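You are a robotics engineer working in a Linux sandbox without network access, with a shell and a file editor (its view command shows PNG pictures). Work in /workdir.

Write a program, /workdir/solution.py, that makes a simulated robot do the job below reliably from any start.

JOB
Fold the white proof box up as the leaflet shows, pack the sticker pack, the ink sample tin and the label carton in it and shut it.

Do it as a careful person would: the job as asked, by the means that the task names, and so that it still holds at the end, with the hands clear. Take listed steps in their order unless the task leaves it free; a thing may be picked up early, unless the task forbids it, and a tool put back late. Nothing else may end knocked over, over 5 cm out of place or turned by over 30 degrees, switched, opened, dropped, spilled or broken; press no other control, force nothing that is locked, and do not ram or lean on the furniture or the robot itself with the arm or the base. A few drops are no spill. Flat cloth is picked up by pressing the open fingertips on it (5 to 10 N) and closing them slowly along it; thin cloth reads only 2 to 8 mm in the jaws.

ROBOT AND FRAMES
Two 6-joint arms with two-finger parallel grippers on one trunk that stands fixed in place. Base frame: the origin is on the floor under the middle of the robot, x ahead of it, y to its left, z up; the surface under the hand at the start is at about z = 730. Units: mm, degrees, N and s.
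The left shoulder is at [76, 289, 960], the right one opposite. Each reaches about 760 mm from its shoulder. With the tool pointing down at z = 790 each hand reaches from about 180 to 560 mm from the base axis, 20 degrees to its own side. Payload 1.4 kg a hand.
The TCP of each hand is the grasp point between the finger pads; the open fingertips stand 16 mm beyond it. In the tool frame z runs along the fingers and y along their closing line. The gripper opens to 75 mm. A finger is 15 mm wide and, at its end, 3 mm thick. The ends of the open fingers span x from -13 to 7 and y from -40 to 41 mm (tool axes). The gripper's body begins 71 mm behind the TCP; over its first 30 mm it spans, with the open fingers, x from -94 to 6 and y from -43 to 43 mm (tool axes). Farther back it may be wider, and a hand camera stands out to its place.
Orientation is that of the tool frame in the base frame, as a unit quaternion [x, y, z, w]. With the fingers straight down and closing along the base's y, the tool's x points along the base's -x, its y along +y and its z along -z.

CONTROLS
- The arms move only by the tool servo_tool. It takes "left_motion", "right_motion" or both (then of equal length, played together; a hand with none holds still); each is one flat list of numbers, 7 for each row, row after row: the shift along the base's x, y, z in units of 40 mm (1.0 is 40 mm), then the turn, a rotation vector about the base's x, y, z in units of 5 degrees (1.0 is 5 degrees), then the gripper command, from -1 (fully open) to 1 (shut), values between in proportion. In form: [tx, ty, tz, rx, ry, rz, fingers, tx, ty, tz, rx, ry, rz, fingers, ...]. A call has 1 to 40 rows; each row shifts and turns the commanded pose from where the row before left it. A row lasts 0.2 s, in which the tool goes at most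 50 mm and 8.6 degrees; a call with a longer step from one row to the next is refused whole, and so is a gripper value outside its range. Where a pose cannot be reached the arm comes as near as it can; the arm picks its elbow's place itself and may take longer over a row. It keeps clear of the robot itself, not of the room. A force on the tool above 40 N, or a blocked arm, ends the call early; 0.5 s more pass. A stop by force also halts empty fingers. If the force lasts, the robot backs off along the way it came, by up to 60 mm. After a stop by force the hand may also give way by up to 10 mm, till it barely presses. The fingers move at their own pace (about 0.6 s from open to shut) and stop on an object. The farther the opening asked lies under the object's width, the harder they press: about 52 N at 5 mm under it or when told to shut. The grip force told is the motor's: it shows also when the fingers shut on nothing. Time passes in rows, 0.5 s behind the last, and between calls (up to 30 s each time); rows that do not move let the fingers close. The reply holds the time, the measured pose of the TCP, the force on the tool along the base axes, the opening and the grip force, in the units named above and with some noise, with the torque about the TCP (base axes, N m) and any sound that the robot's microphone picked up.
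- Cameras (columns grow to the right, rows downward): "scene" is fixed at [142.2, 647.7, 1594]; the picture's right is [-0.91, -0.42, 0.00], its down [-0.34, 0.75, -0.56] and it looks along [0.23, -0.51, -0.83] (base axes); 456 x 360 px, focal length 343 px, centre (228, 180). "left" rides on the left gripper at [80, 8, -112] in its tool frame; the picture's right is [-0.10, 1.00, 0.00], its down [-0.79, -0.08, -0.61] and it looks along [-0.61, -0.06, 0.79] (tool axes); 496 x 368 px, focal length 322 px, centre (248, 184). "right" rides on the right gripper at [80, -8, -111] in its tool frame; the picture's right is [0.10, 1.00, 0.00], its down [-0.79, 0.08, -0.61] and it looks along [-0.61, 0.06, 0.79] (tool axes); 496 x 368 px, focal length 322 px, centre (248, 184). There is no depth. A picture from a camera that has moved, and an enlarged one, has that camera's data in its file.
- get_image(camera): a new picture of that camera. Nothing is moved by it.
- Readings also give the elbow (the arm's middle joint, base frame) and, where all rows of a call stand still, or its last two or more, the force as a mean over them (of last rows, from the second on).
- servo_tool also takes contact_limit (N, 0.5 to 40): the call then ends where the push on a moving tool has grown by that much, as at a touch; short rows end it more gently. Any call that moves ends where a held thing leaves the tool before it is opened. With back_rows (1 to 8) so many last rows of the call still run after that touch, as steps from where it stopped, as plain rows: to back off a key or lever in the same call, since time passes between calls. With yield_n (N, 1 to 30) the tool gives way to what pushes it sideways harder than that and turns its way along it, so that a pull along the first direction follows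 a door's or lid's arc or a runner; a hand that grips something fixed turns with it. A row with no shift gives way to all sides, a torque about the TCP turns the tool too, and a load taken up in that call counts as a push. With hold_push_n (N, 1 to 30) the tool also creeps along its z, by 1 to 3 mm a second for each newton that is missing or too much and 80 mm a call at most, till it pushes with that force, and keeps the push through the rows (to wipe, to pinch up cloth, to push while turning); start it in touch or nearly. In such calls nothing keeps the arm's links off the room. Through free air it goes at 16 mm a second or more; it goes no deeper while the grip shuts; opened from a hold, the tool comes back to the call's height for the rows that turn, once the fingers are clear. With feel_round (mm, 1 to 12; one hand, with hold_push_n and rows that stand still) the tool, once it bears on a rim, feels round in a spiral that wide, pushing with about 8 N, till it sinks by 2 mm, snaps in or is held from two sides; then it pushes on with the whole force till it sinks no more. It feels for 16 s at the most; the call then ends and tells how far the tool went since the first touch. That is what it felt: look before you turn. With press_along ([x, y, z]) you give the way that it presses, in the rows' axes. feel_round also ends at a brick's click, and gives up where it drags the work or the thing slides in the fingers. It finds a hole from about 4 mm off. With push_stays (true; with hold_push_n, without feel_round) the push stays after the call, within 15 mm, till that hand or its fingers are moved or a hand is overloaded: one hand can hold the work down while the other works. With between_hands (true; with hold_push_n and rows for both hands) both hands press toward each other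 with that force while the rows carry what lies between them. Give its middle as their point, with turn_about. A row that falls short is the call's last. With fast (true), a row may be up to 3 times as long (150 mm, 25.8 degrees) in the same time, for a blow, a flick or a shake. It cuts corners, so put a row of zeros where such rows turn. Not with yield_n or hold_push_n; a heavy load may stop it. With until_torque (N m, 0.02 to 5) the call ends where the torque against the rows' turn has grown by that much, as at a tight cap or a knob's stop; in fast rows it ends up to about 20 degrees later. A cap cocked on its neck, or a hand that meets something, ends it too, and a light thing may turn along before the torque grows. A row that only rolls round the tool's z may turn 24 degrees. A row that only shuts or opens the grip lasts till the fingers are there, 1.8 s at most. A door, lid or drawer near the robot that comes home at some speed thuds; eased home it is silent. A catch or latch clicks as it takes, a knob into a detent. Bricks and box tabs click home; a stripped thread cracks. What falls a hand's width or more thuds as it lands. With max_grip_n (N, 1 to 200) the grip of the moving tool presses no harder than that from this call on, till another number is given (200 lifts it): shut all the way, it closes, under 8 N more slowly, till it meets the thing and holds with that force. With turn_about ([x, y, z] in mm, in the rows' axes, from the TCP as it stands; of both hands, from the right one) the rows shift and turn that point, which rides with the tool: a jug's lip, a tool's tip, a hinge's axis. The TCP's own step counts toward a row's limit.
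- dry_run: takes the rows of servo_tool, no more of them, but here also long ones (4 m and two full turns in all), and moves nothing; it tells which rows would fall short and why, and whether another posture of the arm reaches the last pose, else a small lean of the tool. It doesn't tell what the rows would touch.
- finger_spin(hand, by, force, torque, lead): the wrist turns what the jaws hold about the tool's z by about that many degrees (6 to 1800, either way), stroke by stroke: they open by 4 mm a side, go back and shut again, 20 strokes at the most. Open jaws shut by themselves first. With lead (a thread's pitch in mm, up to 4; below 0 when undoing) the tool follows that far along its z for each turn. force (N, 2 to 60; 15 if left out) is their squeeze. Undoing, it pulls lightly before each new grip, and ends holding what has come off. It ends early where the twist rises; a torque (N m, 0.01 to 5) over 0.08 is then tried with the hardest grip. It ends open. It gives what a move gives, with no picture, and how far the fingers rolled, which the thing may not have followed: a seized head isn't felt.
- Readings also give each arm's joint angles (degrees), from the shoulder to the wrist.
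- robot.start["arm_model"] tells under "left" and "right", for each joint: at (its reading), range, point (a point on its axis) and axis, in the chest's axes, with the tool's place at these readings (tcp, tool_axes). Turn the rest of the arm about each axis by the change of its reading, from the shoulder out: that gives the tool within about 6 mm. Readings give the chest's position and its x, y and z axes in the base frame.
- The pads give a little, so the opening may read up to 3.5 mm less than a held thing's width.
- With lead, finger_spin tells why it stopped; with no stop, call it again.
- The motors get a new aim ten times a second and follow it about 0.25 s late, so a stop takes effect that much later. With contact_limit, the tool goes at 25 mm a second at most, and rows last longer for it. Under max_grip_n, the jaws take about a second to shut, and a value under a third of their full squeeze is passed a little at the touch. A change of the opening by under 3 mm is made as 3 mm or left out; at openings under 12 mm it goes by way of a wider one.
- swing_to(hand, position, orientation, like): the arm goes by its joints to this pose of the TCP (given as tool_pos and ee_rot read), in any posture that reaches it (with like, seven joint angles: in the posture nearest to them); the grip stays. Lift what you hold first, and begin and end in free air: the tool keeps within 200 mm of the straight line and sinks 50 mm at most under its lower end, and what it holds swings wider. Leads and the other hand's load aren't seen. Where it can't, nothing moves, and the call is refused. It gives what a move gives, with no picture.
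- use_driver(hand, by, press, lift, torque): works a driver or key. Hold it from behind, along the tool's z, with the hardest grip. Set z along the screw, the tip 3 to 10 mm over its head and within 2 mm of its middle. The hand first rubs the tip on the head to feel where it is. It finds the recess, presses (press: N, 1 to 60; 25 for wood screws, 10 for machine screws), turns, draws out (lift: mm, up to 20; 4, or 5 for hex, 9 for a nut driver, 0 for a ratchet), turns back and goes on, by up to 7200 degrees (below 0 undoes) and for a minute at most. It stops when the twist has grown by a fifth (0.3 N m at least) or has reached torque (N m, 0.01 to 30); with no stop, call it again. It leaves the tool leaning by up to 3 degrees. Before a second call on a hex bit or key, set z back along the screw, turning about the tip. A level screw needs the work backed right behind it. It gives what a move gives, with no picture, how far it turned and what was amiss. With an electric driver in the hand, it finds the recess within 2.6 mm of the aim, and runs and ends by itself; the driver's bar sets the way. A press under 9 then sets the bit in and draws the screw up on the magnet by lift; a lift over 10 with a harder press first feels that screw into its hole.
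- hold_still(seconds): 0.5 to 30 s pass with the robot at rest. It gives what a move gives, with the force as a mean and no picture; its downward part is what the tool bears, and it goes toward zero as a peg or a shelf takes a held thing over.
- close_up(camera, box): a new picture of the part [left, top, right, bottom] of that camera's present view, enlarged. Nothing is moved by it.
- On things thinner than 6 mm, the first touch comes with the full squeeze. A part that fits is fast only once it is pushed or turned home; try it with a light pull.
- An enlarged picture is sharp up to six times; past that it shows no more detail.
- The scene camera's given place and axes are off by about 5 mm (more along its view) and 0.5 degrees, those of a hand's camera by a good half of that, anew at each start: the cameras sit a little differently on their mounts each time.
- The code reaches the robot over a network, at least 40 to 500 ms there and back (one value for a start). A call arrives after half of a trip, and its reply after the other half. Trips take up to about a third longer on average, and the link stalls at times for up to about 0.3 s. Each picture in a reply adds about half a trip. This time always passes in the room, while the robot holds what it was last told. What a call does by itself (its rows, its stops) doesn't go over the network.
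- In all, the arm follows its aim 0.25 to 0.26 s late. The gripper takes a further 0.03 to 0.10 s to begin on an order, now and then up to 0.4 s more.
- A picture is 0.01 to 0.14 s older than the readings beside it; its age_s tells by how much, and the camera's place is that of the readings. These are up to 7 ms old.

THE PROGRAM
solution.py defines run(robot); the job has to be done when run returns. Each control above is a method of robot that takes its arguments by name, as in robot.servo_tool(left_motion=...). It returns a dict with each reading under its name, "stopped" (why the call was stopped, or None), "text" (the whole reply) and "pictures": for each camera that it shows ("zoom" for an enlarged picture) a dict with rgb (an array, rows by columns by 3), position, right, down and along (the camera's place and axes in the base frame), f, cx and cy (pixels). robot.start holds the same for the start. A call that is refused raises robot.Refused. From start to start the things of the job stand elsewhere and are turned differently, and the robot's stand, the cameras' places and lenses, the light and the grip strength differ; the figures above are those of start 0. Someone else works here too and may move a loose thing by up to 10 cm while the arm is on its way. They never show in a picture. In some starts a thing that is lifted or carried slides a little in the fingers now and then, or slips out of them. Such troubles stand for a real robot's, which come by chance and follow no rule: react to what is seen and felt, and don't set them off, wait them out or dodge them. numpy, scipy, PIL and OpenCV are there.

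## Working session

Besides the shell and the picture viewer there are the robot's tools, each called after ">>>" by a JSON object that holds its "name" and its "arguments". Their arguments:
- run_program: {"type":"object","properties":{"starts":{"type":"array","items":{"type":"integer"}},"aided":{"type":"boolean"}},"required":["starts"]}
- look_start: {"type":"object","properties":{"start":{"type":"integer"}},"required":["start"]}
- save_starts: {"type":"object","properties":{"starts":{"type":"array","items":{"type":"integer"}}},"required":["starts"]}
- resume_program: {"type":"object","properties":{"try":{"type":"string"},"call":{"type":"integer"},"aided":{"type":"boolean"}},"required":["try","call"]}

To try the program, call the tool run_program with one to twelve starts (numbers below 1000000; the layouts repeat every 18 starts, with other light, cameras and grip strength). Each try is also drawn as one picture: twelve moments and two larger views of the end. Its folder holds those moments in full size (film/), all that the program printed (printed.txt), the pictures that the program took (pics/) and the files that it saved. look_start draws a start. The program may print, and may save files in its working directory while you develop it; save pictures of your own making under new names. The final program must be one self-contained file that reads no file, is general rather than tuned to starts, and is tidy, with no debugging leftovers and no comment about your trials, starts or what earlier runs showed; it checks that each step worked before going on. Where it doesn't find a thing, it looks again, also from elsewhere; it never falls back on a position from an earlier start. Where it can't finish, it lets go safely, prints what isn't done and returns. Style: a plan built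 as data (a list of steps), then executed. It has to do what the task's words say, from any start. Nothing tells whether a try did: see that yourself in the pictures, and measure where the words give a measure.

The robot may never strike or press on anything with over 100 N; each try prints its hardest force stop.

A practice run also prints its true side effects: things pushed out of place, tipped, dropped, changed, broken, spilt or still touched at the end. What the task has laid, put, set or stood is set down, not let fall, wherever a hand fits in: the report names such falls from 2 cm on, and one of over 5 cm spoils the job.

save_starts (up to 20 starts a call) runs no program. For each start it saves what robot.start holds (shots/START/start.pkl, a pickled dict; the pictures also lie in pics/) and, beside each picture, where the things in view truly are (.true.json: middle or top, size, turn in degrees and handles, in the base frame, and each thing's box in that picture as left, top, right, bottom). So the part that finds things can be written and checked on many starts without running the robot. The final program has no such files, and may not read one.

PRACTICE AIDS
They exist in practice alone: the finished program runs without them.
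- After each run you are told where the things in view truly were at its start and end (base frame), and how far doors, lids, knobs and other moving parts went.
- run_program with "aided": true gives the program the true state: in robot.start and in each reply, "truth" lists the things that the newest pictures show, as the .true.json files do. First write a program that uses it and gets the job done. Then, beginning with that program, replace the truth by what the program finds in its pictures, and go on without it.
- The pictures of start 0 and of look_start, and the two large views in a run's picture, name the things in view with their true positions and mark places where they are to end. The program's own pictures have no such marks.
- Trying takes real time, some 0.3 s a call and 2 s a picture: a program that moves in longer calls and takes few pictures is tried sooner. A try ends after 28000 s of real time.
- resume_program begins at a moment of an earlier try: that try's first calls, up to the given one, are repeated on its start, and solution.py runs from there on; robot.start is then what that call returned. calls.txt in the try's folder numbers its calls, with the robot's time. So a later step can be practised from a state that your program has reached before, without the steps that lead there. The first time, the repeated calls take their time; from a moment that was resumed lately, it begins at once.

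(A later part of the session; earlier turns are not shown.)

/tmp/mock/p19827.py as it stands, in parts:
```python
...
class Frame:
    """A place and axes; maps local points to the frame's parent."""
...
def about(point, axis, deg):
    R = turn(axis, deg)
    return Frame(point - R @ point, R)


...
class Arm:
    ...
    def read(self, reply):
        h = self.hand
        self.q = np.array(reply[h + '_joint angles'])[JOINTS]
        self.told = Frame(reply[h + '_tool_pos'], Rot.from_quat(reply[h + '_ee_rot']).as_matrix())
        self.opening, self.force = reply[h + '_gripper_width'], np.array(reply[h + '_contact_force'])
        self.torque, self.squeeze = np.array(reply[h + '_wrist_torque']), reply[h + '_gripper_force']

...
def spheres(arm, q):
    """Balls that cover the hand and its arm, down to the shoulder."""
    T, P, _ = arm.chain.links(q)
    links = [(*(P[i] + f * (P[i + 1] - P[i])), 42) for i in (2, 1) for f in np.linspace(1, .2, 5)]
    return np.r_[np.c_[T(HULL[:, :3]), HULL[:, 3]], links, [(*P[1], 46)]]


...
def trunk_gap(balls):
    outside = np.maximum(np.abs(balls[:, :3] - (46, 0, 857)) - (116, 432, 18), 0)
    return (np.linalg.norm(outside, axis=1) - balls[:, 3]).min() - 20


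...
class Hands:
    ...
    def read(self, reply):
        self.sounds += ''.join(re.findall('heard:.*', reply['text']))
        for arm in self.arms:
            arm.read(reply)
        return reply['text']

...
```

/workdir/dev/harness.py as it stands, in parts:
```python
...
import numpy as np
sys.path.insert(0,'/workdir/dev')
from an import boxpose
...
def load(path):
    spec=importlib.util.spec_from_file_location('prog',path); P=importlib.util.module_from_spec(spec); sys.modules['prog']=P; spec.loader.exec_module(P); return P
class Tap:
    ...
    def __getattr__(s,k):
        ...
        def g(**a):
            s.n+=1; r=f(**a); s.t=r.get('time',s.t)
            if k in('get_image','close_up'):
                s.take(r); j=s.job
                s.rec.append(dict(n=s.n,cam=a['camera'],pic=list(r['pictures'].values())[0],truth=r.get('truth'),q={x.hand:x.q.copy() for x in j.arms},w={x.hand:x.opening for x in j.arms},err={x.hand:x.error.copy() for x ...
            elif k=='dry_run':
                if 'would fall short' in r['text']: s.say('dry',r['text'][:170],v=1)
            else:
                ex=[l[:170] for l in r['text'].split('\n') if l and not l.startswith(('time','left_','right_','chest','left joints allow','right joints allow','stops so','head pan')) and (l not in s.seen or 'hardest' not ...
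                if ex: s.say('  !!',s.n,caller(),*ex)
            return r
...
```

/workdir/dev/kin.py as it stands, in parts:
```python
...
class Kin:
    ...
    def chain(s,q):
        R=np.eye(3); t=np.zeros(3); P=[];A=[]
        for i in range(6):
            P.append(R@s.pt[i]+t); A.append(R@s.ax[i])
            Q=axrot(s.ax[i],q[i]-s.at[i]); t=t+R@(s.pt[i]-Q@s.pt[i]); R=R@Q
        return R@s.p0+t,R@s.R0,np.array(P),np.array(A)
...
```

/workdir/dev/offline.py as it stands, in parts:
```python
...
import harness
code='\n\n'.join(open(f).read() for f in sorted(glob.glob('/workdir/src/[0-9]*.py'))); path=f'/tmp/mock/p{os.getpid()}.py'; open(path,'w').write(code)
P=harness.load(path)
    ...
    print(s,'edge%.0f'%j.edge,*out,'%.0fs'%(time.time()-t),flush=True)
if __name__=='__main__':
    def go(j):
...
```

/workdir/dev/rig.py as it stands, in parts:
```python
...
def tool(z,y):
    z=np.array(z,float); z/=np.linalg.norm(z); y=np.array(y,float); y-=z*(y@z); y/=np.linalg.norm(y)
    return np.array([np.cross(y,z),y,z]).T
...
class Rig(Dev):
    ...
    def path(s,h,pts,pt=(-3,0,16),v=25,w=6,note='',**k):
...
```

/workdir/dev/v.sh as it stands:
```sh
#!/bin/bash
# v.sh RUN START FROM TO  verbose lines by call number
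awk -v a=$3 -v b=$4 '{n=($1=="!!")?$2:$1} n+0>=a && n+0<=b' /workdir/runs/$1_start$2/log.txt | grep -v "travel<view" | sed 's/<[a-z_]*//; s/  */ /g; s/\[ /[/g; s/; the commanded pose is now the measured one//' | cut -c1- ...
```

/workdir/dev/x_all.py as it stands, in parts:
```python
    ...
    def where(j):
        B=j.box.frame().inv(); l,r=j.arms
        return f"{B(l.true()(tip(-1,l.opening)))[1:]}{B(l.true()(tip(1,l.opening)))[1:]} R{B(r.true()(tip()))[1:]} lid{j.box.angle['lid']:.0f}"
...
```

```bash
cd /workdir && cat > dev/collfit.py <<'EOF'
import pickle,re,sys,glob,numpy as np
sys.path.insert(0,'/workdir/dev')
from harness import load
code='\n\n'.join(open(f).read() for f in sorted(glob.glob('/workdir/src/[0-9]*.py'))); open('/tmp/prog.py','w').write(code)
P=load('/tmp/prog.py'); from prog import *
def data():
    for s in (0,1,2):
        st,out=pickle.load(open(f'/workdir/runs/101_start{s}/coll.pkl','rb'))
        L,R=[Arm(st,h) for h in('left','right')]
        for o in out: yield L,R,*o
if __name__=='__main__':
    import collections
    c=collections.Counter()
    for i,(L,R,kind,QL,QR,g,t) in enumerate(data()):
        if i<7: print(kind,t[:420].replace('\n',' | '))
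        for m in re.finditer(r'(left|right) hand would fall short: row (\d+).*?\(row \d+: (.*?);',t): c[kind==2,m[1],m[3][:40],'early' if int(m[2])<8 else 'late']+=1
        if 'would fall' not in t: c[kind==2,t[:30]]+=1
    for k,v in sorted(c.items(),key=str): print(k,v)
    print(L.chain.points,L.chain.axes,L.chain.tool.p,R.chain.points)
EOF
python3 dev/collfit.py
```

```text
0 right hand would fall short: row 20, 21, 22, 23, 24, 25, 26, 27, 28, 29, 30, 31, 32, 33, 34, 35, 36, 37, 38, 39, 40 (row 20: the arm would meet the other arm; short by 7.0 mm and 1.0 degrees; no clear posture reaches the last pose from here; it does with the tool turned by [8.0, -10.0, 7.0] degrees about the base axes)
1 every row is in reach
2 right hand would fall short: row 36, 37, 38, 39, 40 (row 36: the arm would meet the robot's body; short by 4.0 mm and 0.0 degrees; no clear posture reaches the last pose from here; it does with the tool turned by [7.0, 13.0, 0.0] degrees about the base axes)
0 right hand would fall short: row 33, 34, 35, 36, 37, 38, 39, 40 (row 33: the arm would meet the other arm; short by 6.0 mm and 1.0 degrees; another posture of the arm reaches the last pose)
1 every row is in reach
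2 left hand would fall short: row 28, 29, 30, 31, 32, 33, 34, 35, 36, 37, 38, 39, 40 (row 28: the arm would meet the robot's body; short by 7.0 mm and 0.0 degrees; no clear posture reaches the last pose from here)
0 right hand would fall short: row 38, 39, 40 (row 38: the arm would meet the other arm; short by 9.0 mm and 1.0 degrees; another posture of the arm reaches the last pose)
(False, 'every row is in reach') 198
(False, 'left', 'the arm would meet the other arm', 'early') 82
(False, 'right', 'the arm would meet the other arm', 'early') 176
(False, 'right', 'the arm would meet the other arm', 'late') 1026
(True, 'every row is in reach') 102
(True, 'left', "the arm would meet the robot's body", 'late') 289
(True, 'left', 'joint 4 at its end (1 is at the shoulder', 'late') 1
(True, 'right', "the arm would meet the robot's body", 'late') 307
[[  60.   300.   919.1]
 [  80.   300.   960. ]
 [  80.   300.  1224. ]
 [ 325.   300.  1284. ]
 [ 399.1  300.  1323.5]
 [ 434.3  300.  1284. ]] [[ 0.  0. -1.]
 [ 0.  1.  0.]
 [ 0.  1. -0.]
 [ 0.  1. -0.]
 [ 0. -0.  1.]
 [-1.  0.  0.]] [ 565.3  300.  1239.9] [[  60.  -300.   919.1]
 [  80.  -300.   960. ]
 [  80.  -300.  1224. ]
 [ 325.  -299.9 1284. ]
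 [ 399.  -300.  1323.4]
 [ 434.3 -300.  1284. ]]
```

```bash
cd /workdir && cat > dev/collfit2.py <<'EOF'
from collfit import *
def frames(ch,q):
    F,out=Frame(),[]
    for p,a,d in zip(ch.points,ch.axes,q-ch.at): F=F*about(p,a,d); out.append(F)
    fr=[out[i]*Frame(ch.points[i]) for i in range(5)]+[F*ch.tool]
    return np.array([np.c_[f.R,f.p] for f in fr])
A=[];T=[]
for L,R,kind,QL,QR,g,t in data():
    m=re.search(r'(left|right) hand would fall short: row (\d+).*?\(row \d+: (.*?); short by ([\d.]+)',t)
    if m and (int(m[2])<8 or 'joint' in m[3]): continue
    k=int(m[2])-1 if m else 40
    rows=[(i,1) for i in {max(6,k-12),max(6,k-6),max(6,k-3),k-1}]+([(k,-1)] if m else [(i,1) for i in (12,18,24,31)])
    for i,s in rows:
        if kind<2: A.append((frames(L.chain,QL[i]),frames(R.chain,QR[i]),s,g,QL[i],QR[i]))
        else:
            arm,Q=(L,QL) if np.abs(QL[10]-QL[30]).max()>1e-6 else (R,QR)
            T.append((frames(arm.chain,Q[i]),arm is L,s,g[0 if arm is L else 1],Q[i]))
pickle.dump((A,T),open('/tmp/coll.pkl','wb'))
ga=np.array([gap(spheres(L,a[4]),spheres(R,a[5])) for a in A]); sa=np.array([a[2] for a in A])
print('now, failing rows: gap pct',np.percentile(ga[sa<0],[0,1,5,25,50,75,95,99,100]))
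def free(arm,q): S=spheres(arm,q); return min(trunk_gap(S[:-2]),gap(S[:len(HULL)],S[-5:]))
gt=np.array([free(L if t[1] else R,t[4]) for t in T]); st=np.array([t[2] for t in T])
print('trunk',np.percentile(gt[st<0],[0,1,5,25,50,75,95,99,100]))
EOF
cd dev && python3 collfit2.py
cat > collfit3.py <<'EOF'
import pickle,sys,numpy as np
np.set_printoptions(precision=1,suppress=True,linewidth=200)
A,T=pickle.load(open('/tmp/coll.pkl','rb'))
FL,FR,s=[np.array([a[i] for a in A]) for i in range(3)]
rng=np.random.default_rng(int(sys.argv[1]))
S=[(5,-44,0,-90,50),(5,-44,0,-135,42),(5,80,0,-112,30),(5,30,0,-110,25),(5,-20,0,-40,24),(5,-3,0,5,10),(5,-44,30,-90,30),(5,-44,-30,-90,30),(5,-80,0,-90,30),(5,-10,30,-30,15),(5,-10,-30,-30,15),(5,80,20,-125,20),(5,80,-20,-125,20),
   (4,0,0,0,35),(4,30,0,-40,35),(4,0,0,-40,35),(3,0,0,0,35),(3,60,0,40,30),(3,60,0,0,30),(3,0,25,0,25),(3,0,-25,0,25),(2,0,0,0,40),(2,50,0,40,35),(2,100,0,60,35),(2,150,0,60,35),(2,200,0,60,35),(1,0,0,200,35),(1,0,0,130,35),(1,0,0,60,35)]
S=np.array(S,float); link=S[:,0].astype(int); X=S[:,1:].copy()+rng.normal(0,3,(len(S),4))
def world(F,X,m): Fk=F[:,link]; return np.einsum('nkij,kj->nki',Fk[...,:3],X[:,:3]*(1,m,1))+Fk[...,3],Fk[...,:3]
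def gaps(X,idx):
    a,Ra=world(FL[idx],X,1); b,Rb=world(FR[idx],X,1); D=a[:,:,None]-b[:,None]; d=np.linalg.norm(D,axis=3)
    return d-X[:,3][:,None]-X[:,3],D/d[...,None],Ra,Rb
m=v=0
for it in range(1800):
    idx=rng.choice(len(s),300); G,U,Ra,Rb=gaps(X,idx); tau=max(.7,5*(1-it/1200)); g=G.min((1,2))
    W=np.exp(-(G-g[:,None,None])/tau); W/=W.sum((1,2),keepdims=True)
    z=s[idx]*g; dl=-s[idx]*np.where(s[idx]<0,2.5,1)/(1+np.exp(np.clip(z/2,-30,30))); W*=dl[:,None,None]
    ga=np.einsum('nab,nabi->nai',W,U); gb=-np.einsum('nab,nabi->nbi',W,U)
    grad=np.c_[np.einsum('nkij,nki->kj',Ra,ga)+np.einsum('nkij,nki->kj',Rb,gb),-W.sum((0,2))-W.sum((0,1))]
    m=.9*m+.1*grad; v=.99*v+.01*grad**2; X-=(1.0*(1-it/1850))*m/(np.sqrt(v/(1-.99**(it+1)))+.3); X[:,3]=np.maximum(X[:,3],0)
G=np.concatenate([gaps(X,np.arange(i,min(i+500,len(s))))[0] for i in range(0,len(s),500)]); g=G.min((1,2))
print('fail',np.percentile(g[s<0],[0,1,5,25,50,75,95,99,100]),'pass',np.percentile(g[s>0],[0,1,5,25]))
am=G[s<0].reshape((s<0).sum(),-1).argmin(1); use=np.bincount(am//len(S),minlength=len(S))+np.bincount(am%len(S),minlength=len(S))
for l,x,u in zip(link,X,use): print(l,x,u)
EOF
timeout 500 python3 collfit3.py 0
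```

```text
now, failing rows: gap pct [-85.3 -72.6 -47.3 -18.1  -0.4  20.7  41.1  58.2  67.9]
trunk [-61.  -54.  -50.9 -32.1 -18.8  -9.6   4.7  16.8  32.1]
fail [-25.6 -13.9 -10.8  -6.6  -3.9  -1.1   3.7  14.8  53.4] pass [-20.1  -5.9  -2.2   5.9]
5 [ -23.9    5.  -135.2    8.6] 3
5 [ -43.7   -3.1 -156.3   34.2] 83
5 [  83.   -21.9 -100.6    0. ] 31
5 [  13.4    5.9 -126.5    0. ] 8
5 [  1.6  59.7 -55.3   6.6] 54
5 [14.2 48.4 -2.4  4. ] 14
5 [-87.   55.3 -59.2  10.3] 122
5 [ -47.9   -4.8 -117.2    2.7] 3
5 [-102.1   -2.5  -95.9    2.7] 53
5 [-40.2  64.2 -64.8   4.2] 33
5 [-83.2 -59.5 -56.4   9.5] 82
5 [  66.5   -2.2 -133.5    1.5] 20
5 [  95.    -2.5 -121.9    5.7] 111
4 [ 3.3 -2.8 27.9 34.6] 696
4 [ 39.2  25.2 -45.4   9.8] 22
4 [ -7.2  -2.8 -32.1  32.6] 56
3 [ 3.4 -2.8  1.  50.2] 105
3 [54.3 -3.  66.5 32.8] 305
3 [19.7 -2.3  6.9 46.7] 91
3 [31.1 14.5 -9.3 27.8] 31
3 [-20.6 -32.   -8.9  26.7] 9
2 [ 1.5  5.  -3.2 49.9] 1
2 [64.6  7.  50.9 47.1] 5
2 [90.3 -0.9 60.4 38.6] 1
2 [178.6  -7.5  43.   37.1] 13
2 [234.6   4.2  78.2  40.5] 29
1 [ 10.6  -3.4 201.   43.2] 1
1 [ -6.7   1.2 128.3  35.3] 0
1 [-0.2  0.6 62.1 32.7] 0
```

```bash
cd /workdir/dev && cat > collfit3.py <<'EOF'
import pickle,sys,numpy as np
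np.set_printoptions(precision=0,suppress=True,linewidth=200)
A,T=pickle.load(open('/tmp/coll.pkl','rb'))
FL,FR,s,g=[np.array([a[i] for a in A]) for i in range(4)]; w=(1-g)*37.5
rng=np.random.default_rng(int(sys.argv[1]))
# link,x,y,z,r ; y!=0 -> mirrored pair; link 6: finger
S=[(5,-44,0,-156,34),(5,-44,0,-105,38),(5,-85,50,-65,14),(5,-40,52,-66,14),(5,0,50,-62,12),(5,-90,0,-96,14),(5,88,12,-118,12),(5,68,12,-108,14),(5,25,0,-118,14),(6,-3,2,8,10),(6,-8,8,-28,14),
   (4,3,0,28,35),(4,-3,0,-35,33),(4,30,0,-40,30),(3,3,0,0,48),(3,54,0,66,33),(3,25,0,7,44),(2,0,0,0,50),(2,64,0,51,45),(2,120,0,58,38),(2,175,0,55,37),(2,225,0,65,40),(1,0,0,200,42),(1,0,0,130,38),(1,0,0,60,38)]
S=np.array(S,float); X=S[:,1:].copy()
src=np.r_[np.arange(len(S)),np.nonzero(S[:,2])[0]]; mir=np.r_[np.where(S[:,2]!=0,1,0),-np.ones((S[:,2]!=0).sum())]; link=S[src,0].astype(int); fing=link==6; link=np.minimum(link,5)
M=np.c_[np.ones(len(src)),mir,np.ones((len(src),2))]
def world(F,Y,w): Fk=F[:,link]; P=Y[None,:,:3]+(w[:,None]/2*fing*mir)[...,None]*(0,1,0); return np.einsum('nkij,nkj->nki',Fk[...,:3],P)+Fk[...,3],Fk[...,:3]
def gaps(X,idx):
    Y=X[src]*M; a,Ra=world(FL[idx],Y,w[idx,0]); b,Rb=world(FR[idx],Y,w[idx,1]); D=a[:,:,None]-b[:,None]; d=np.linalg.norm(D,axis=3)
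    return d-Y[:,3][:,None]-Y[:,3],D/d[...,None],Ra,Rb
if __name__=='__main__':
  m=v=0;N=1500
  for it in range(N):
    idx=rng.choice(len(s),300); G,U,Ra,Rb=gaps(X,idx); tau=max(.7,3*(1-it/1000)); g=G.min((1,2))
    W=np.exp(-(G-g[:,None,None])/tau); W/=W.sum((1,2),keepdims=True)
    z=s[idx]*g; dl=-s[idx]*np.where(s[idx]<0,3,1)/(1+np.exp(np.clip(z/2,-30,30))); W*=dl[:,None,None]
    ga=np.einsum('nab,nabi->nai',W,U); gb=-np.einsum('nab,nabi->nbi',W,U)
    gr=np.c_[np.einsum('nkij,nki->kj',Ra,ga)+np.einsum('nkij,nki->kj',Rb,gb),-W.sum((0,2))-W.sum((0,1))]*M
    grad=np.zeros_like(X); np.add.at(grad,src,gr)
    m=.9*m+.1*grad; v=.99*v+.01*grad**2; X-=(.7*(1-it/(N+50)))*m/(np.sqrt(v/(1-.99**(it+1)))+.5); X[:,3]=np.maximum(X[:,3],6)
  G=np.concatenate([gaps(X,np.arange(i,min(i+500,len(s))))[0] for i in range(0,len(s),500)]); g=G.min((1,2))
  print('fail',np.percentile(g[s<0],[0,1,5,25,50,75,95,99,100]),'pass',np.percentile(g[s>0],[0,1,5,25]))
  K=len(src); am=G[s<0].reshape((s<0).sum(),-1).argmin(1); use=np.bincount(src[am//K],minlength=len(S))+np.bincount(src[am%K],minlength=len(S))
  for l,x,u in zip(S[:,0],X,use): print(int(l),x,u)
  for i in np.argsort(-g*(s<0))[:8]: k=G[i].argmin(); print('out',round(g[i]),src[k//K],src[k%K],w[i])
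  pickle.dump(X,open('/tmp/X.pkl','wb'))
EOF
timeout 550 python3 collfit3.py 0
```

```text
fail [-20. -15. -12.  -7.  -4.  -2.   4.   9.  15.] pass [-14.  -7.  -3.   5.]
5 [ -45.    0. -158.   33.] 58
5 [ -34.    0. -136.   11.] 2
5 [-91.  59. -60.   7.] 190
5 [-39.  64. -63.   6.] 45
5 [  3.  61. -57.   6.] 68
5 [-101.    0.  -95.    6.] 59
5 [  94.    3. -118.    6.] 113
5 [  81.   -0. -132.    6.] 42
5 [  15.    0. -134.    6.] 9
6 [ 2. 32. 19.  6.] 17
6 [ 5.  4. -4.  6.] 14
4 [ 3.  0. 29. 34.] 704
4 [-12.   0. -14.  29.] 48
4 [ 12.   0. -31.  32.] 74
3 [-2.  0.  1. 48.] 88
3 [52.  0. 67. 32.] 278
3 [19.  0.  5. 47.] 148
2 [ 2.  0. -9. 53.] 1
2 [61.  0. 46. 54.] 6
2 [119.   0.  62.  32.] 1
2 [185.   0.  50.  33.] 7
2 [210.   0.  76.  39.] 9
1 [  6.   0. 202.  48.] 1
1 [  0.   0. 130.  38.] 0
1 [-0.  0. 60. 38.] 0
out 15 11 4 [0. 0.]
out 13 11 9 [0. 0.]
out 12 15 6 [ 0. 75.]
out 11 21 6 [0. 0.]
out 11 16 2 [ 0. 75.]
out 11 15 6 [ 0. 75.]
out 11 15 6 [0. 0.]
out 10 11 2 [75. 75.]
```

```bash
cd /workdir/dev && cat > collfit4.py <<'EOF'
import pickle,sys,numpy as np
from scipy.optimize import minimize
np.set_printoptions(precision=0,suppress=True,linewidth=200)
A,T=pickle.load(open('/tmp/coll.pkl','rb'))
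H=[(5,-45,0,-158,34),(5,-44,0,-100,44),(5,-90,0,-92,16),(5,86,0,-121,17),(5,40,0,-118,18),(5,-3,0,0,24),*[(5,x,y,-66,16) for x in(-85,-44,-4) for y in(52,-52)]]
W=[(4,3,0,29,35),(4,5,0,-25,34),(3,52,0,67,33),(3,20,0,5,47),(3,0,0,0,48)]
F_=[(2,205,0,65,39),(2,160,0,57,37),(2,115,0,57,38),(2,61,0,46,50),(2,0,0,0,52)]
U=[(1,0,0,z,44) for z in(200,150,100,50,0)]
S=np.array(H+W+F_+U,float); link=S[:,0].astype(int); r=S[:,4]
def world(F): Fk=F[:,link]; return np.einsum('nkij,kj->nki',Fk[...,:3],S[:,1:4])+Fk[...,3]
FL,FR,s=[np.array([a[i] for a in A]) for i in range(3)]
g=(np.linalg.norm(world(FL)[:,:,None]-world(FR)[:,None],axis=3)-r[:,None]-r).min((1,2))
print('arms fail',np.percentile(g[s<0],[0,1,5,25,50,75,95,99,100]),'pass',np.percentile(g[s>0],[0,1,5,25]))
F,left,s=[np.array([a[i] for a in T]) for i in range(3)]; Wd=world(F); Wd[~left,:,1]*=-1; n=len(H)+len(W)
def parts(p):
    B=Wd[:,:n]; rr=r[:n]
    def box(c,h): d=np.abs(B-c)-h; return (np.linalg.norm(np.maximum(d,0),axis=2)+np.minimum(d.max(2),0)-rr).min(1)
    b1=box(np.array([p[0]-100,0,p[1]]),np.array([100,p[2],p[3]]))
    b2=box(np.array([p[4]-100,300,p[5]-40]),np.array([100,p[6],40]))
    b3=box(np.array([p[8]-100,0,600]),np.array([100,p[9],p[10]-600]))
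    own=(np.linalg.norm(Wd[:,:len(H),None]-Wd[:,None,-5:],axis=3)-r[:len(H),None]-r[-5:]).min((1,2))-p[7]
    return np.c_[b1,b2,b3,own]
def loss(p): return (np.where(s<0,3,1)*np.logaddexp(0,-s*parts(p).min(1)/3)).sum()
p=np.array([162,857,432,18,110,940,50,0,90,100,850.])
for _ in range(2): p=minimize(loss,p,method='Powell',options=dict(xtol=.5,ftol=1e-3)).x
G=parts(p); g=G.min(1); print(p,np.bincount(G[s<0].argmin(1)))
print('trunk fail',np.percentile(g[s<0],[0,1,5,25,50,75,95,99,100]),'pass',np.percentile(g[s>0],[0,1,5,25]))
for i in np.argsort(-g*(s<0))[:10]: print(G[i],F[i,5,:,3],F[i,5,:,2]*100,F[i,5,:,0]*100)
EOF
timeout 550 python3 collfit4.py
```

```text
arms fail [-55. -42. -30. -13.  -8.  -5.   1.   6.  21.] pass [-53. -37. -22.  -5.]
[164. 830. 426.  34.  96. 951.  57.   2.  90. 100. 850.] [511   9   0  76]
trunk fail [-23. -19. -14.  -9.  -5.   1.  13.  20.  25.] pass [-21. -11.  -6.   4.]
[ 25. 101.  51. 110.] [215. 122. 848.] [  9.  -5. -99.] [48. 88. -0.]
[ 25. 250.  39. 210.] [ 175. -122.  959.] [ 77. -41. -49.] [62. 33. 71.]
[23. 52. 87. 63.] [220. 203. 835.] [  -4.   -9. -100.] [63. 77. -9.]
[ 21.  88. 324.  49.] [ 208. -424.  875.] [ 45.  67. -59.] [-2. 67. 74.]
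[ 21. 156.  41. 164.] [211.  46. 836.] [   0.    1. -100.] [95. 32.  0.]
[ 21. 118.  71. 111.] [209. 121. 841.] [  -7.   -3. -100.] [15. 99. -4.]
[ 20.  63. 253.  66.] [ 207. -444.  836.] [   6.    1. -100.] [-36. -93.  -3.]
[ 19.  76. 182.  66.] [ 206. -373.  830.] [-42. -68. -60.] [-18.  71. -68.]
[18. 42. 87. 53.] [ 209. -196.  833.] [-19.  -2. -98.] [ 83. -54. -14.]
[ 18. 188.  54. 159.] [205.  49. 866.] [ 43.   7. -90.] [-26. -94. -20.]
```

```bash
cd /workdir/dev && cat > collfit5.py <<'EOF'
exec(open('collfit4.py').read().split("print('arms fail'")[0])
gg=np.array([a[3] for a in A]); G=(np.linalg.norm(world(FL)[:,:,None]-world(FR)[:,None],axis=3)-r[:,None]-r); K=len(S); am=G.reshape(len(s),-1).argmin(1)
for k in range(K):
    for op in(-1,1):
        m=(s<0)&(((am//K==k)&(gg[:,0]==op))|((am%K==k)&(gg[:,1]==op)))
        if m.sum()>4: print(S[k],'open' if op<0 else 'shut',m.sum(),np.percentile(g[m],[10,50,90]))
EOF
python3 collfit5.py
```

```text
[   5.  -45.    0. -158.   34.] open 16 [-15.  -9.  -5.]
[   5.  -45.    0. -158.   34.] shut 12 [-14.  -7.  -2.]
[   5.  -44.    0. -100.   44.] open 73 [-38. -21.  -9.]
[   5.  -44.    0. -100.   44.] shut 92 [-42. -23. -11.]
[  5. -90.   0. -92.  16.] open 34 [-21. -11.  -2.]
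[  5. -90.   0. -92.  16.] shut 31 [-22.  -9.  -4.]
[   5.   86.    0. -121.   17.] open 92 [-19.  -9.  -2.]
[   5.   86.    0. -121.   17.] shut 80 [-25. -10.  -4.]
[   5.   40.    0. -118.   18.] open 13 [-22. -14.  -7.]
[   5.   40.    0. -118.   18.] shut 16 [-20. -12.  -4.]
[ 5. -3.  0.  0. 24.] open 20 [-25. -10.   2.]
[ 5. -3.  0.  0. 24.] shut 23 [-22. -17.   9.]
[  5. -85.  52. -66.  16.] open 84 [-25. -10.  -1.]
[  5. -85.  52. -66.  16.] shut 93 [-25.  -8.  -1.]
[  5. -85. -52. -66.  16.] open 56 [-27. -10.  -2.]
[  5. -85. -52. -66.  16.] shut 59 [-30. -11.  -3.]
[  5. -44.  52. -66.  16.] open 10 [-15.  -8.  -5.]
[  5. -44.  52. -66.  16.] shut 33 [-22. -11.  -4.]
[  5. -44. -52. -66.  16.] open 17 [-41. -15.  -7.]
[  5. -44. -52. -66.  16.] shut 14 [-24. -11.   3.]
[  5.  -4.  52. -66.  16.] open 41 [-19.  -8.   2.]
[  5.  -4.  52. -66.  16.] shut 42 [-37. -10.  -2.]
[  5.  -4. -52. -66.  16.] open 13 [-15. -11.  -3.]
[  5.  -4. -52. -66.  16.] shut 16 [-30. -15.  -7.]
[ 4.  3.  0. 29. 35.] open 256 [-14.  -7.  -1.]
[ 4.  3.  0. 29. 35.] shut 242 [-14.  -7.  -1.]
[  4.   5.   0. -25.  34.] open 27 [-13.  -9.   1.]
[  4.   5.   0. -25.  34.] shut 26 [-14. -10.  -1.]
[ 3. 52.  0. 67. 33.] open 114 [-13.  -7.  -1.]
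[ 3. 52.  0. 67. 33.] shut 114 [-12.  -7.  -0.]
[ 3. 20.  0.  5. 47.] open 58 [-12.  -6.  -2.]
[ 3. 20.  0.  5. 47.] shut 35 [-10.  -7.  -2.]
[ 3.  0.  0.  0. 48.] open 38 [-11.  -5.   0.]
[ 3.  0.  0.  0. 48.] shut 41 [-10.  -4.   1.]
```

```bash
cd /workdir && W=175 dev/v.sh 095 1 310 380 | grep -v "wait\|choose peer" | head -60; W=175 dev/v.sh 095 1 482 498
```

```text
 313 travel l [-116.2 -0.3 10.9] miss [0.5 -0.3 -1.5] w 64.0 F [0. 1. 2.] dq [-0.1 0.4 0.1 -0.6 -0.2 0.2]
 314 settle l [-117.8 -0.5 11.1] miss [-1.1 -0.6 -1.2] w 64.0 F [-1. 1. -0.] dq [0. 0.3 0.1 -0.2 -0.1 0. ]
 315 settle l [-118.8 -0.1 10.8] miss [-2.1 -0.1 -1.5] w 64.0 F [1. 1. -0.] dq [0.1 0.3 0.1 0. 0.2 0. ]
 316 settle l [-119.7 0.6 10.8] miss [-3. 0.5 -1.5] w 64.0 F [-1. -0. -0.] dq [-0.1 0.3 0.1 0.2 0.2 -0.1]
 317 ratchet l [-137.3 -0.2 -3.9] miss [-20.6 -0.2 -4.2] w 64.2 F [1. 0. 17.] dq [0.3 0.5 0.8 2.6 1.1 0. ]
 318 ratchet l [-124.9 1.4 -3.6] miss [-12.7 1.4 -4.2] w 39.4 F [-1. 0. 18.] dq [0. 0.6 0.6 1.2 0.9 -0. ]
 319 ratchet l [-122.1 2.1 0.7] miss [-10. 2. -4.2] w 33.4 F [-0. 1. 12.] dq [-0.3 1. 0.4 0.6 0.6 -0.2]
 320 ratchet l [-114. 2.7 71.8] miss [-0.5 2.6 4.1] w 58.5 F [-0. -0. -2.] dq [-0.3 -1.2 0.1 0.7 0.5 -0.1]
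 330 travel l [-116.8 19.6 14. ] miss [-0.1 -0.4 -0. ] w 64.9 F [-0. 1. 3.] dq [-0.1 -0. 0.1 -0.1 -0.2 0. ]
 331 ratchet l [-134. 18.4 -4.8] miss [-17.3 -1.7 -5.1] w 64.9 F [1. -0. 19.] dq [0. 0.9 0.9 1.5 0.7 0. ]
 332 ratchet l [-122.8 18.8 -4.5] miss [-10.6 -1.2 -5. ] w 43.6 F [-0. 1. 18.] dq [-0.1 1.1 0.6 0.4 0.2 -0. ]
 333 ratchet l [-120.5 19.4 0.8] miss [-8.5 -0.6 -4.1] w 43.6 F [-2. 1. 17.] dq [-0.3 1. 0.5 0.2 -0.1 -0.2]
 334 ratchet l [-116.1 20.3 2.5] miss [-4.7 0.3 -6.3] w 34.3 F [-2. -0. 16.] dq [-0.2 1.5 0.2 -0.5 0.2 0.1]
 335 ratchet l [-116. 22. 67.8] miss [-2.1 1.9 0.2] w 59.4 F [1. 0. -3.] dq [-0.3 -0.1 0. 0.4 0.4 -0.2]
 345 travel l [-117.2 39.7 13.6] miss [-0.5 -0.4 -0.2] w 65.1 F [0. 1. 1.] dq [0.1 -0.1 0.3 -0.2 0.1 0.2]
 346 ratchet l [-132.5 38.2 -4.9] miss [-15.8 -1.9 -5.2] w 65.1 F [0. -1. 20.] dq [0. 0.9 0.8 1.2 1. -0. ]
 347 ratchet l [-122.3 38.2 -4.4] miss [-10.1 -1.8 -5. ] w 44.4 F [-1. 1. 19.] dq [-0. 1.1 0.5 0.4 0.3 -0.1]
 348 ratchet l [-121.2 38.8 0.2] miss [-9.1 -1.3 -4.7] w 44.4 F [-2. 2. 17.] dq [-0.1 0.9 0.8 -0.1 0.2 -0. ]
 349 ratchet l [-115.2 40.2 1.6] miss [-3.8 0.1 -7.1] w 32.3 F [-0. 1. 16.] dq [-0.1 1.5 0.3 -1. 0.2 0.4]
 350 ratchet l [-114.3 40.8 68.6] miss [-1.4 0.8 1. ] w 57.2 F [0. -0. -1.] dq [-0.2 -0.1 -0.1 0.5 0.1 -0.3]
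 360 travel l [-117.3 -0.1 14.5] miss [-0.6 -0.2 1. ] w 64.7 F [1. 1. 2.] dq [0.1 -0.3 0. 0.4 0. 0.2]
 !! 361 ratchet left hand out of reach, approached as far as the arm can: row 8 (row 8: the arm would meet the robot's body; short by 4.0 mm and 1.0 degrees)
 361 ratchet l [-136.6 -0.1 -3.9] miss [0. 0. 0.] w 64.7 F [1. -1. 20.] dq [0. 0. 0. 0. 0. 0.]
 362 ratchet l [-124.1 1.2 -3.8] miss [-11.9 1.1 -4.4] w 40.0 F [-1. 1. 19.] dq [-0. 0.5 1. 0.4 0.8 0.2]
 363 ratchet l [-120.5 1.3 0.4] miss [-8.4 1.3 -4.5] w 34.1 F [-1. 1. 15.] dq [-0.3 1.2 0.2 0.4 0.4 0.1]
 364 ratchet l [-112.5 1.5 68.4] miss [1.3 1.4 0.8] w 59.0 F [-0. -0. -2.] dq [-0. -0.3 -0. -0.1 0.4 0. ]
 376 travel l [-116.7 19.5 13.6] miss [0. -0.6 -0.3] w 64.9 F [-0. 0. 1.] dq [0. 0.1 0. -0.1 -0.2 0. ]
 377 ratchet l [-133.1 18.9 -4.8] miss [-16.4 -1.1 -5.1] w 65.1 F [1. 0. 19.] dq [-0.1 1. 0.8 1.3 0.7 -0.1]
 378 ratchet l [-121.3 19.2 -4.4] miss [-9.1 -0.9 -4.9] w 44.2 F [0. 1. 18.] dq [0. 1. 0.7 -0. 0.4 0.2]
 379 ratchet l [-119.6 19.9 0.6] miss [-7.5 -0.2 -4.3] w 44.2 F [-2. 2. 17.] dq [-0.3 1.1 0.4 0.1 0.1 -0.1]
 380 ratchet l [-114.7 21. 2.5] miss [-3.3 0.9 -6.3] w 35.2 F [-1. -0. 16.] dq [-0.1 1.3 0.3 -1. 0.4 0.2]
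 487 travel l [-114.5 -21.3 14.9] miss [2.2 -1.4 -0. ] w 64.9 F [0. -0. 1.] dq [0.2 -0. 0.2 -0.7 -0.2 0.5]
 488 settle l [-117. -20.8 14. ] miss [-0.3 -0.9 -0.9] w 64.9 F [-0. 0. 0.] dq [0.2 0.2 0.2 -0.3 0. 0.5]
 489 settle l [-117.7 -20.8 14.1] miss [-1. -0.8 -0.9] w 64.9 F [-1. 0. 0.] dq [0.1 0.2 0.2 -0.2 -0.1 -0. ]
 490 settle l [-117.8 -20.4 14.1] miss [-1.1 -0.4 -0.9] w 64.9 F [-1. 0. 1.] dq [0. 0.2 0.2 -0.2 -0.1 -0.2]
 !! 491 ratchet left hand out of reach, approached as far as the arm can: row 9 (row 9: the arm would meet the robot's body; short by 5.0 mm and 1.0 degrees)
 491 ratchet l [-132.5 -19. -4. ] miss [0. 0. 0.] w 64.9 F [2. -1. 17.] dq [0. 0. 0. 0. 0. 0.]
 492 ratchet l [-121.9 -19.2 -4. ] miss [-9.8 0.8 -4.5] w 44.2 F [1. 0. 19.] dq [0.2 0.7 0.8 0.1 0.6 0. ]
 493 ratchet l [-119.9 -18.1 1.1] miss [-7.8 1.8 -3.8] w 44.2 F [-2. 2. 18.] dq [-0.1 0.8 0.5 0.2 0.5 -0.2]
 494 ratchet l [-117.7 -17.6 4.7] miss [-6.3 2.4 -4. ] w 44.2 F [-3. 2. 18.] dq [-0.1 0.8 0.5 -0.1 0.7 -0.1]
 495 ratchet l [-115.5 -16.9 8.1] miss [-5.3 3. -4.3] w 44.0 F [-4. 2. 20.] dq [-0.2 0.9 0.3 -0.2 0.8 -0.2]
 496 ratchet l [-105. -17. 17.5] miss [-4.8 3. -4.6] w 44.0 F [-9. -0. 17.] dq [-0. 0.8 0.5 -0.5 0.9 -0.1]
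 498 ratchet l [-113.9 -19.2 68.1] miss [4.9 0.8 -0.1] w 69.1 F [-2. -0. -1.] dq [0. -0.1 -0.1 -0.9 0.2 0.1]
```

```bash
cd /workdir && W=175 dev/v.sh 095 7 891 925 | grep -v "wait\|choose peer" | head -40; grep -n "choose transfer\|choose pack" runs/095_start7/log.txt | head; cat dev/off.py; cat src/4b_survey.py
```

```text
 899 travel r [5. -404.8 75.2] miss [0. 0.5 0.7] w 74.7 F [3. -1. -0.] dq [0.1 -0.2 0.1 -0.1 -0. -0.1]
 909 travel r [4.4 -405.2 75.7] miss [0.2 0.7 1.3] w 75.0 F [3. -0. -2.] dq [0.3 -0.1 -0.2 0.4 0.2 0. ]
 919 travel r [5.3 -405.8 74.7] miss [0.6 0.2 0.2] w 75.0 F [3. -0. -1.] dq [-0.1 0.1 -0.1 0. -0.2 -0.2]
687:    choose pack<attempt r [180. -30.   0.   0.] ease 6.4
693:    choose pack<attempt r [  0. -30.   0.   0.] ease 6.4
699:    choose pack<attempt r [180. -30.   0.   0.] ease 6.4
705:    choose pack<attempt r [  0. -30.   0.   0.] ease 6.4
711:    choose pack<attempt r [180. -30.   0.   0.] ease 6.4
717:    choose pack<attempt r [  0. -30.   0.   0.] ease 6.4
723:    choose pack<attempt r [180. -30.   0.   0.] ease 6.4
"""import in a script: P = current sources, state(run,n) -> Job without a robot"""
import sys,os,glob,pickle,numpy as np
sys.path.insert(0,'/workdir/dev'); import harness
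from harness import SHORT
os.makedirs('/tmp/mock',exist_ok=True)
code='\n\n'.join(open(f).read() for f in sorted(glob.glob('/workdir/src/[0-9]*.py'))); path=f'/tmp/mock/p{os.getpid()}.py'; open(path,'w').write(code)
P=harness.load(path)
def state(run,n):
    d,truth=pickle.load(open(f'/workdir/runs/{run}/state_{n}.pkl','rb')); j=P.Job.__new__(P.Job); vars(j).update(dict(failed=[],shunned=[],chosen=None),**d); return j
def records(run): return pickle.load(open(f'/workdir/runs/{run}/rec.pkl','rb'))
def picture(j,r):
    for a in j.arms: a.q=r['q'][a.hand]; a.opening=r['w'][a.hand]; a.error=r['err'][a.hand]
    arm=j.left if r['cam']=='left' else j.right
    return P.Picture(arm,r['pic'],P.silhouette(arm,j.other(arm)))
def angles(r): return {x['name'][16:]:x['now'] for x in r['truth'] if 'now' in x}
def overlay(box,pic,camera=None,k=1.5):
    import cv2
    old=pic.camera
    if camera is not None: pic.camera=camera
    im=cv2.resize(np.ascontiguousarray(pic.rgb[:,:,::-1]),None,fx=k,fy=k,interpolation=cv2.INTER_CUBIC)
    Q,T,panel,signed=P.marks(box,pic)
    for p in pic.pixels(Q): cv2.circle(im,tuple(np.int32(np.clip((p+.5)*k,-99,9999))),1,(0,0,255),-1)
    pic.camera=old; return im
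def sheet(ims,c=2):
    import cv2
    while len(ims)%c: ims.append(ims[0]*0)
    cv2.imwrite('/tmp/p.png',np.vstack([np.hstack(ims[i:i+c]) for i in range(0,len(ims),c)]))
# ---------------------------------------------------------------- seeing the table and what stands on it

BOARD_FLOOR, BOARD_RIM = TABLE + 9, TABLE + 15
LEAFLET_HEIGHT, LEAFLET_LEAN = 270, 14
Item = namedtuple('Item', 'length width height hues saturation grip spot')     # a round one is as wide as long
ITEMS = {
    'sticker pack': Item(80, 50, 20, (41, 70), .55, 12, (-34, 28)),
    'ink sample tin': Item(52, 52, 28, (-25, 12), .3, 14, (44, 26)),
    'label carton': Item(75, 45, 26, (195, 245), .35, 7, (10, -31)),
}


def near_blank(box, points):
    local = box.frame().inv()(points)
    return np.any([panel_at(local + 8 * vec(cos(a), sin(a), 0)) != 255 for a in range(0, 360, 45)], axis=0)


def edge_profiles(box, pictures, fans, signed):
    """For each point of these fans of lines on the table: how many pictures show an edge along the line through it."""
    profiles = np.zeros(fans.shape[:-1], np.float32)
    for picture in pictures:
        for profile, lines in zip(profiles, fans):
            profile += picture.evidence(lines[..., None, :], lines[0, 1] - lines[0, 0], np.array(signed), 3)
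    return profiles * [~near_blank(box, lines) for lines in fans]


def fan(xs, y, yaws, half, step):
    """Lines on the table through each x at this y, for each of these turns from the y axis."""
    return np.float32([vec(0, y, TABLE) + xs[:, None, None] * X + np.arange(-half, half, step)[:, None] * (turn(Z, yaw) @ Y) for yaw in yaws])


def table_edge(box, pictures):
    """How far ahead of the robot the table begins; where the trunk hides that, the table is known only under the blank's floor."""
    xs = np.arange(100, box.pose[0] - 60, 1.5)
    scores = edge_profiles(box, pictures, fan(xs, 105, np.linspace(-.9, .9, 5), 455, 8), False).sum(2).max(0)
    return xs[scores.argmax()] if scores.max() > 30 else box.pose[0] - 110


def leaflet_points(box, pictures):
    """Points on the face of the leaflet, which stands behind the blank and leans back."""
    yaws = np.arange(-30, 30.1, .75)
    lines = fan(np.arange(box.pose[0] + 110, 860, 2), 100, yaws, 440, 10)
    profiles = edge_profiles(box, pictures, lines, True)
    scores = uniform_filter1d(profiles, 36, axis=2).max(2)
    best = np.unravel_index(scores.argmax(), scores.shape)
    score, yaw, line, profile = scores[best], yaws[best[0]], lines[best], profiles[best]
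    if score < 1:
        return None
    total = np.cumsum(profile - .15 * score)
    first, last = np.unravel_index(np.triu(total - total[:, None]).argmax(), (len(total),) * 2)
    up = turn(Z, yaw) @ vec(sin(LEAFLET_LEAN), 0, cos(LEAFLET_LEAN))
    return np.concatenate([line[max(first - 1, 0):last + 4:3] + h * up for h in np.arange(0, LEAFLET_HEIGHT + 1, 30)])


def colours(picture):
    """Hue, saturation and value, with the camera's colour cast taken out."""
    rgb = picture.rgb.astype(np.float32)
    cast = np.median(rgb[picture.clear > 0], axis=0)
    return cv2.split(cv2.cvtColor(cv2.GaussianBlur(rgb / cast, (0, 0), .8), cv2.COLOR_RGB2HSV))


def blobs(mask):
    """The outlines of a mask's patches, the largest first."""
    outlines = cv2.findContours(np.uint8(mask), cv2.RETR_EXTERNAL, cv2.CHAIN_APPROX_NONE)[0]
    return [outline[:, 0] for outline in sorted(outlines, key=cv2.contourArea, reverse=True)]


def board_points(pictures, edge):
    """Points round the board on which the things lie."""
    grid = np.dstack(np.meshgrid(np.arange(edge - 20, 900, 3), np.arange(-600, 700, 3), BOARD_FLOOR))
    votes = 0
    for picture in pictures:
        _, saturation, value = colours(picture)
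        votes = votes + sample(np.float32(np.where(saturation > .28, 1, -1) * (value > .4)), np.clip(picture.pixels(grid), -9, 999))
    for blob in blobs(tidy(votes > 0, 5, -7))[:1]:
        corners = cv2.boxPoints(cv2.minAreaRect(np.float32(grid[blob[:, 1], blob[:, 0], :2])))
        if 25000 < cv2.contourArea(corners) < 70000:
            return np.insert(along_edges(corners.astype(float), 15), 2, BOARD_RIM, axis=1)


def item_corners(name, place):
    """The corners of an item that stands at x, y, z, turned by an angle."""
    length, width, height = ITEMS[name][:3]
    ring = [(a * length / 2, b * width / 2) for a, b in ((1, 1), (-1, 1), (-1, -1), (1, -1))] if width < length else [
        (length / 2 * cos(a), length / 2 * sin(a)) for a in range(0, 360, 15)]
    x, y, z, yaw = place
    return planar(x, y, yaw, z)([(*corner, z) for z in (height, 0) for corner in ring])


def find_item(name, picture, floor):
    """Where an item stands, from its coloured outline, and by how many millimetres that outline misses."""
    height, (low, high), least = ITEMS[name][2:5]
    hue, saturation, value = colours(picture)
    ways, found = np.array([(cos(a), sin(a)) for a in range(0, 360, 15)]).T, []
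    for rim in blobs(tidy(((hue - low) % 360 < high - low) & (saturation > least) & (value > .2), -3, 7))[:3]:
        extent = (rim @ ways).max(0) + .8
        ray = picture.camera.R @ np.r_[((rim.min(0) + rim.max(0)) / 2 - picture.centre) / picture.f, 1]
        depth = (floor + height / 2 - picture.camera.p[2]) / min(ray[2], -.1)

        def misfit(x):
            return ((picture.pixels(item_corners(name, (*x[:2], floor, x[2]))) @ ways).max(0) - extent) * depth / picture.f
        for yaw in (0, 45, 90, 135) if len(rim) > 50 else ():
            fit = least_squares(misfit, np.r_[(picture.camera.p + depth * ray)[:2], yaw], loss='soft_l1')
            found.append((np.insert(fit.x, 2, floor), np.abs(fit.fun).mean()))
    return min(found, key=lambda f: f[1], default=(None, np.inf))
```

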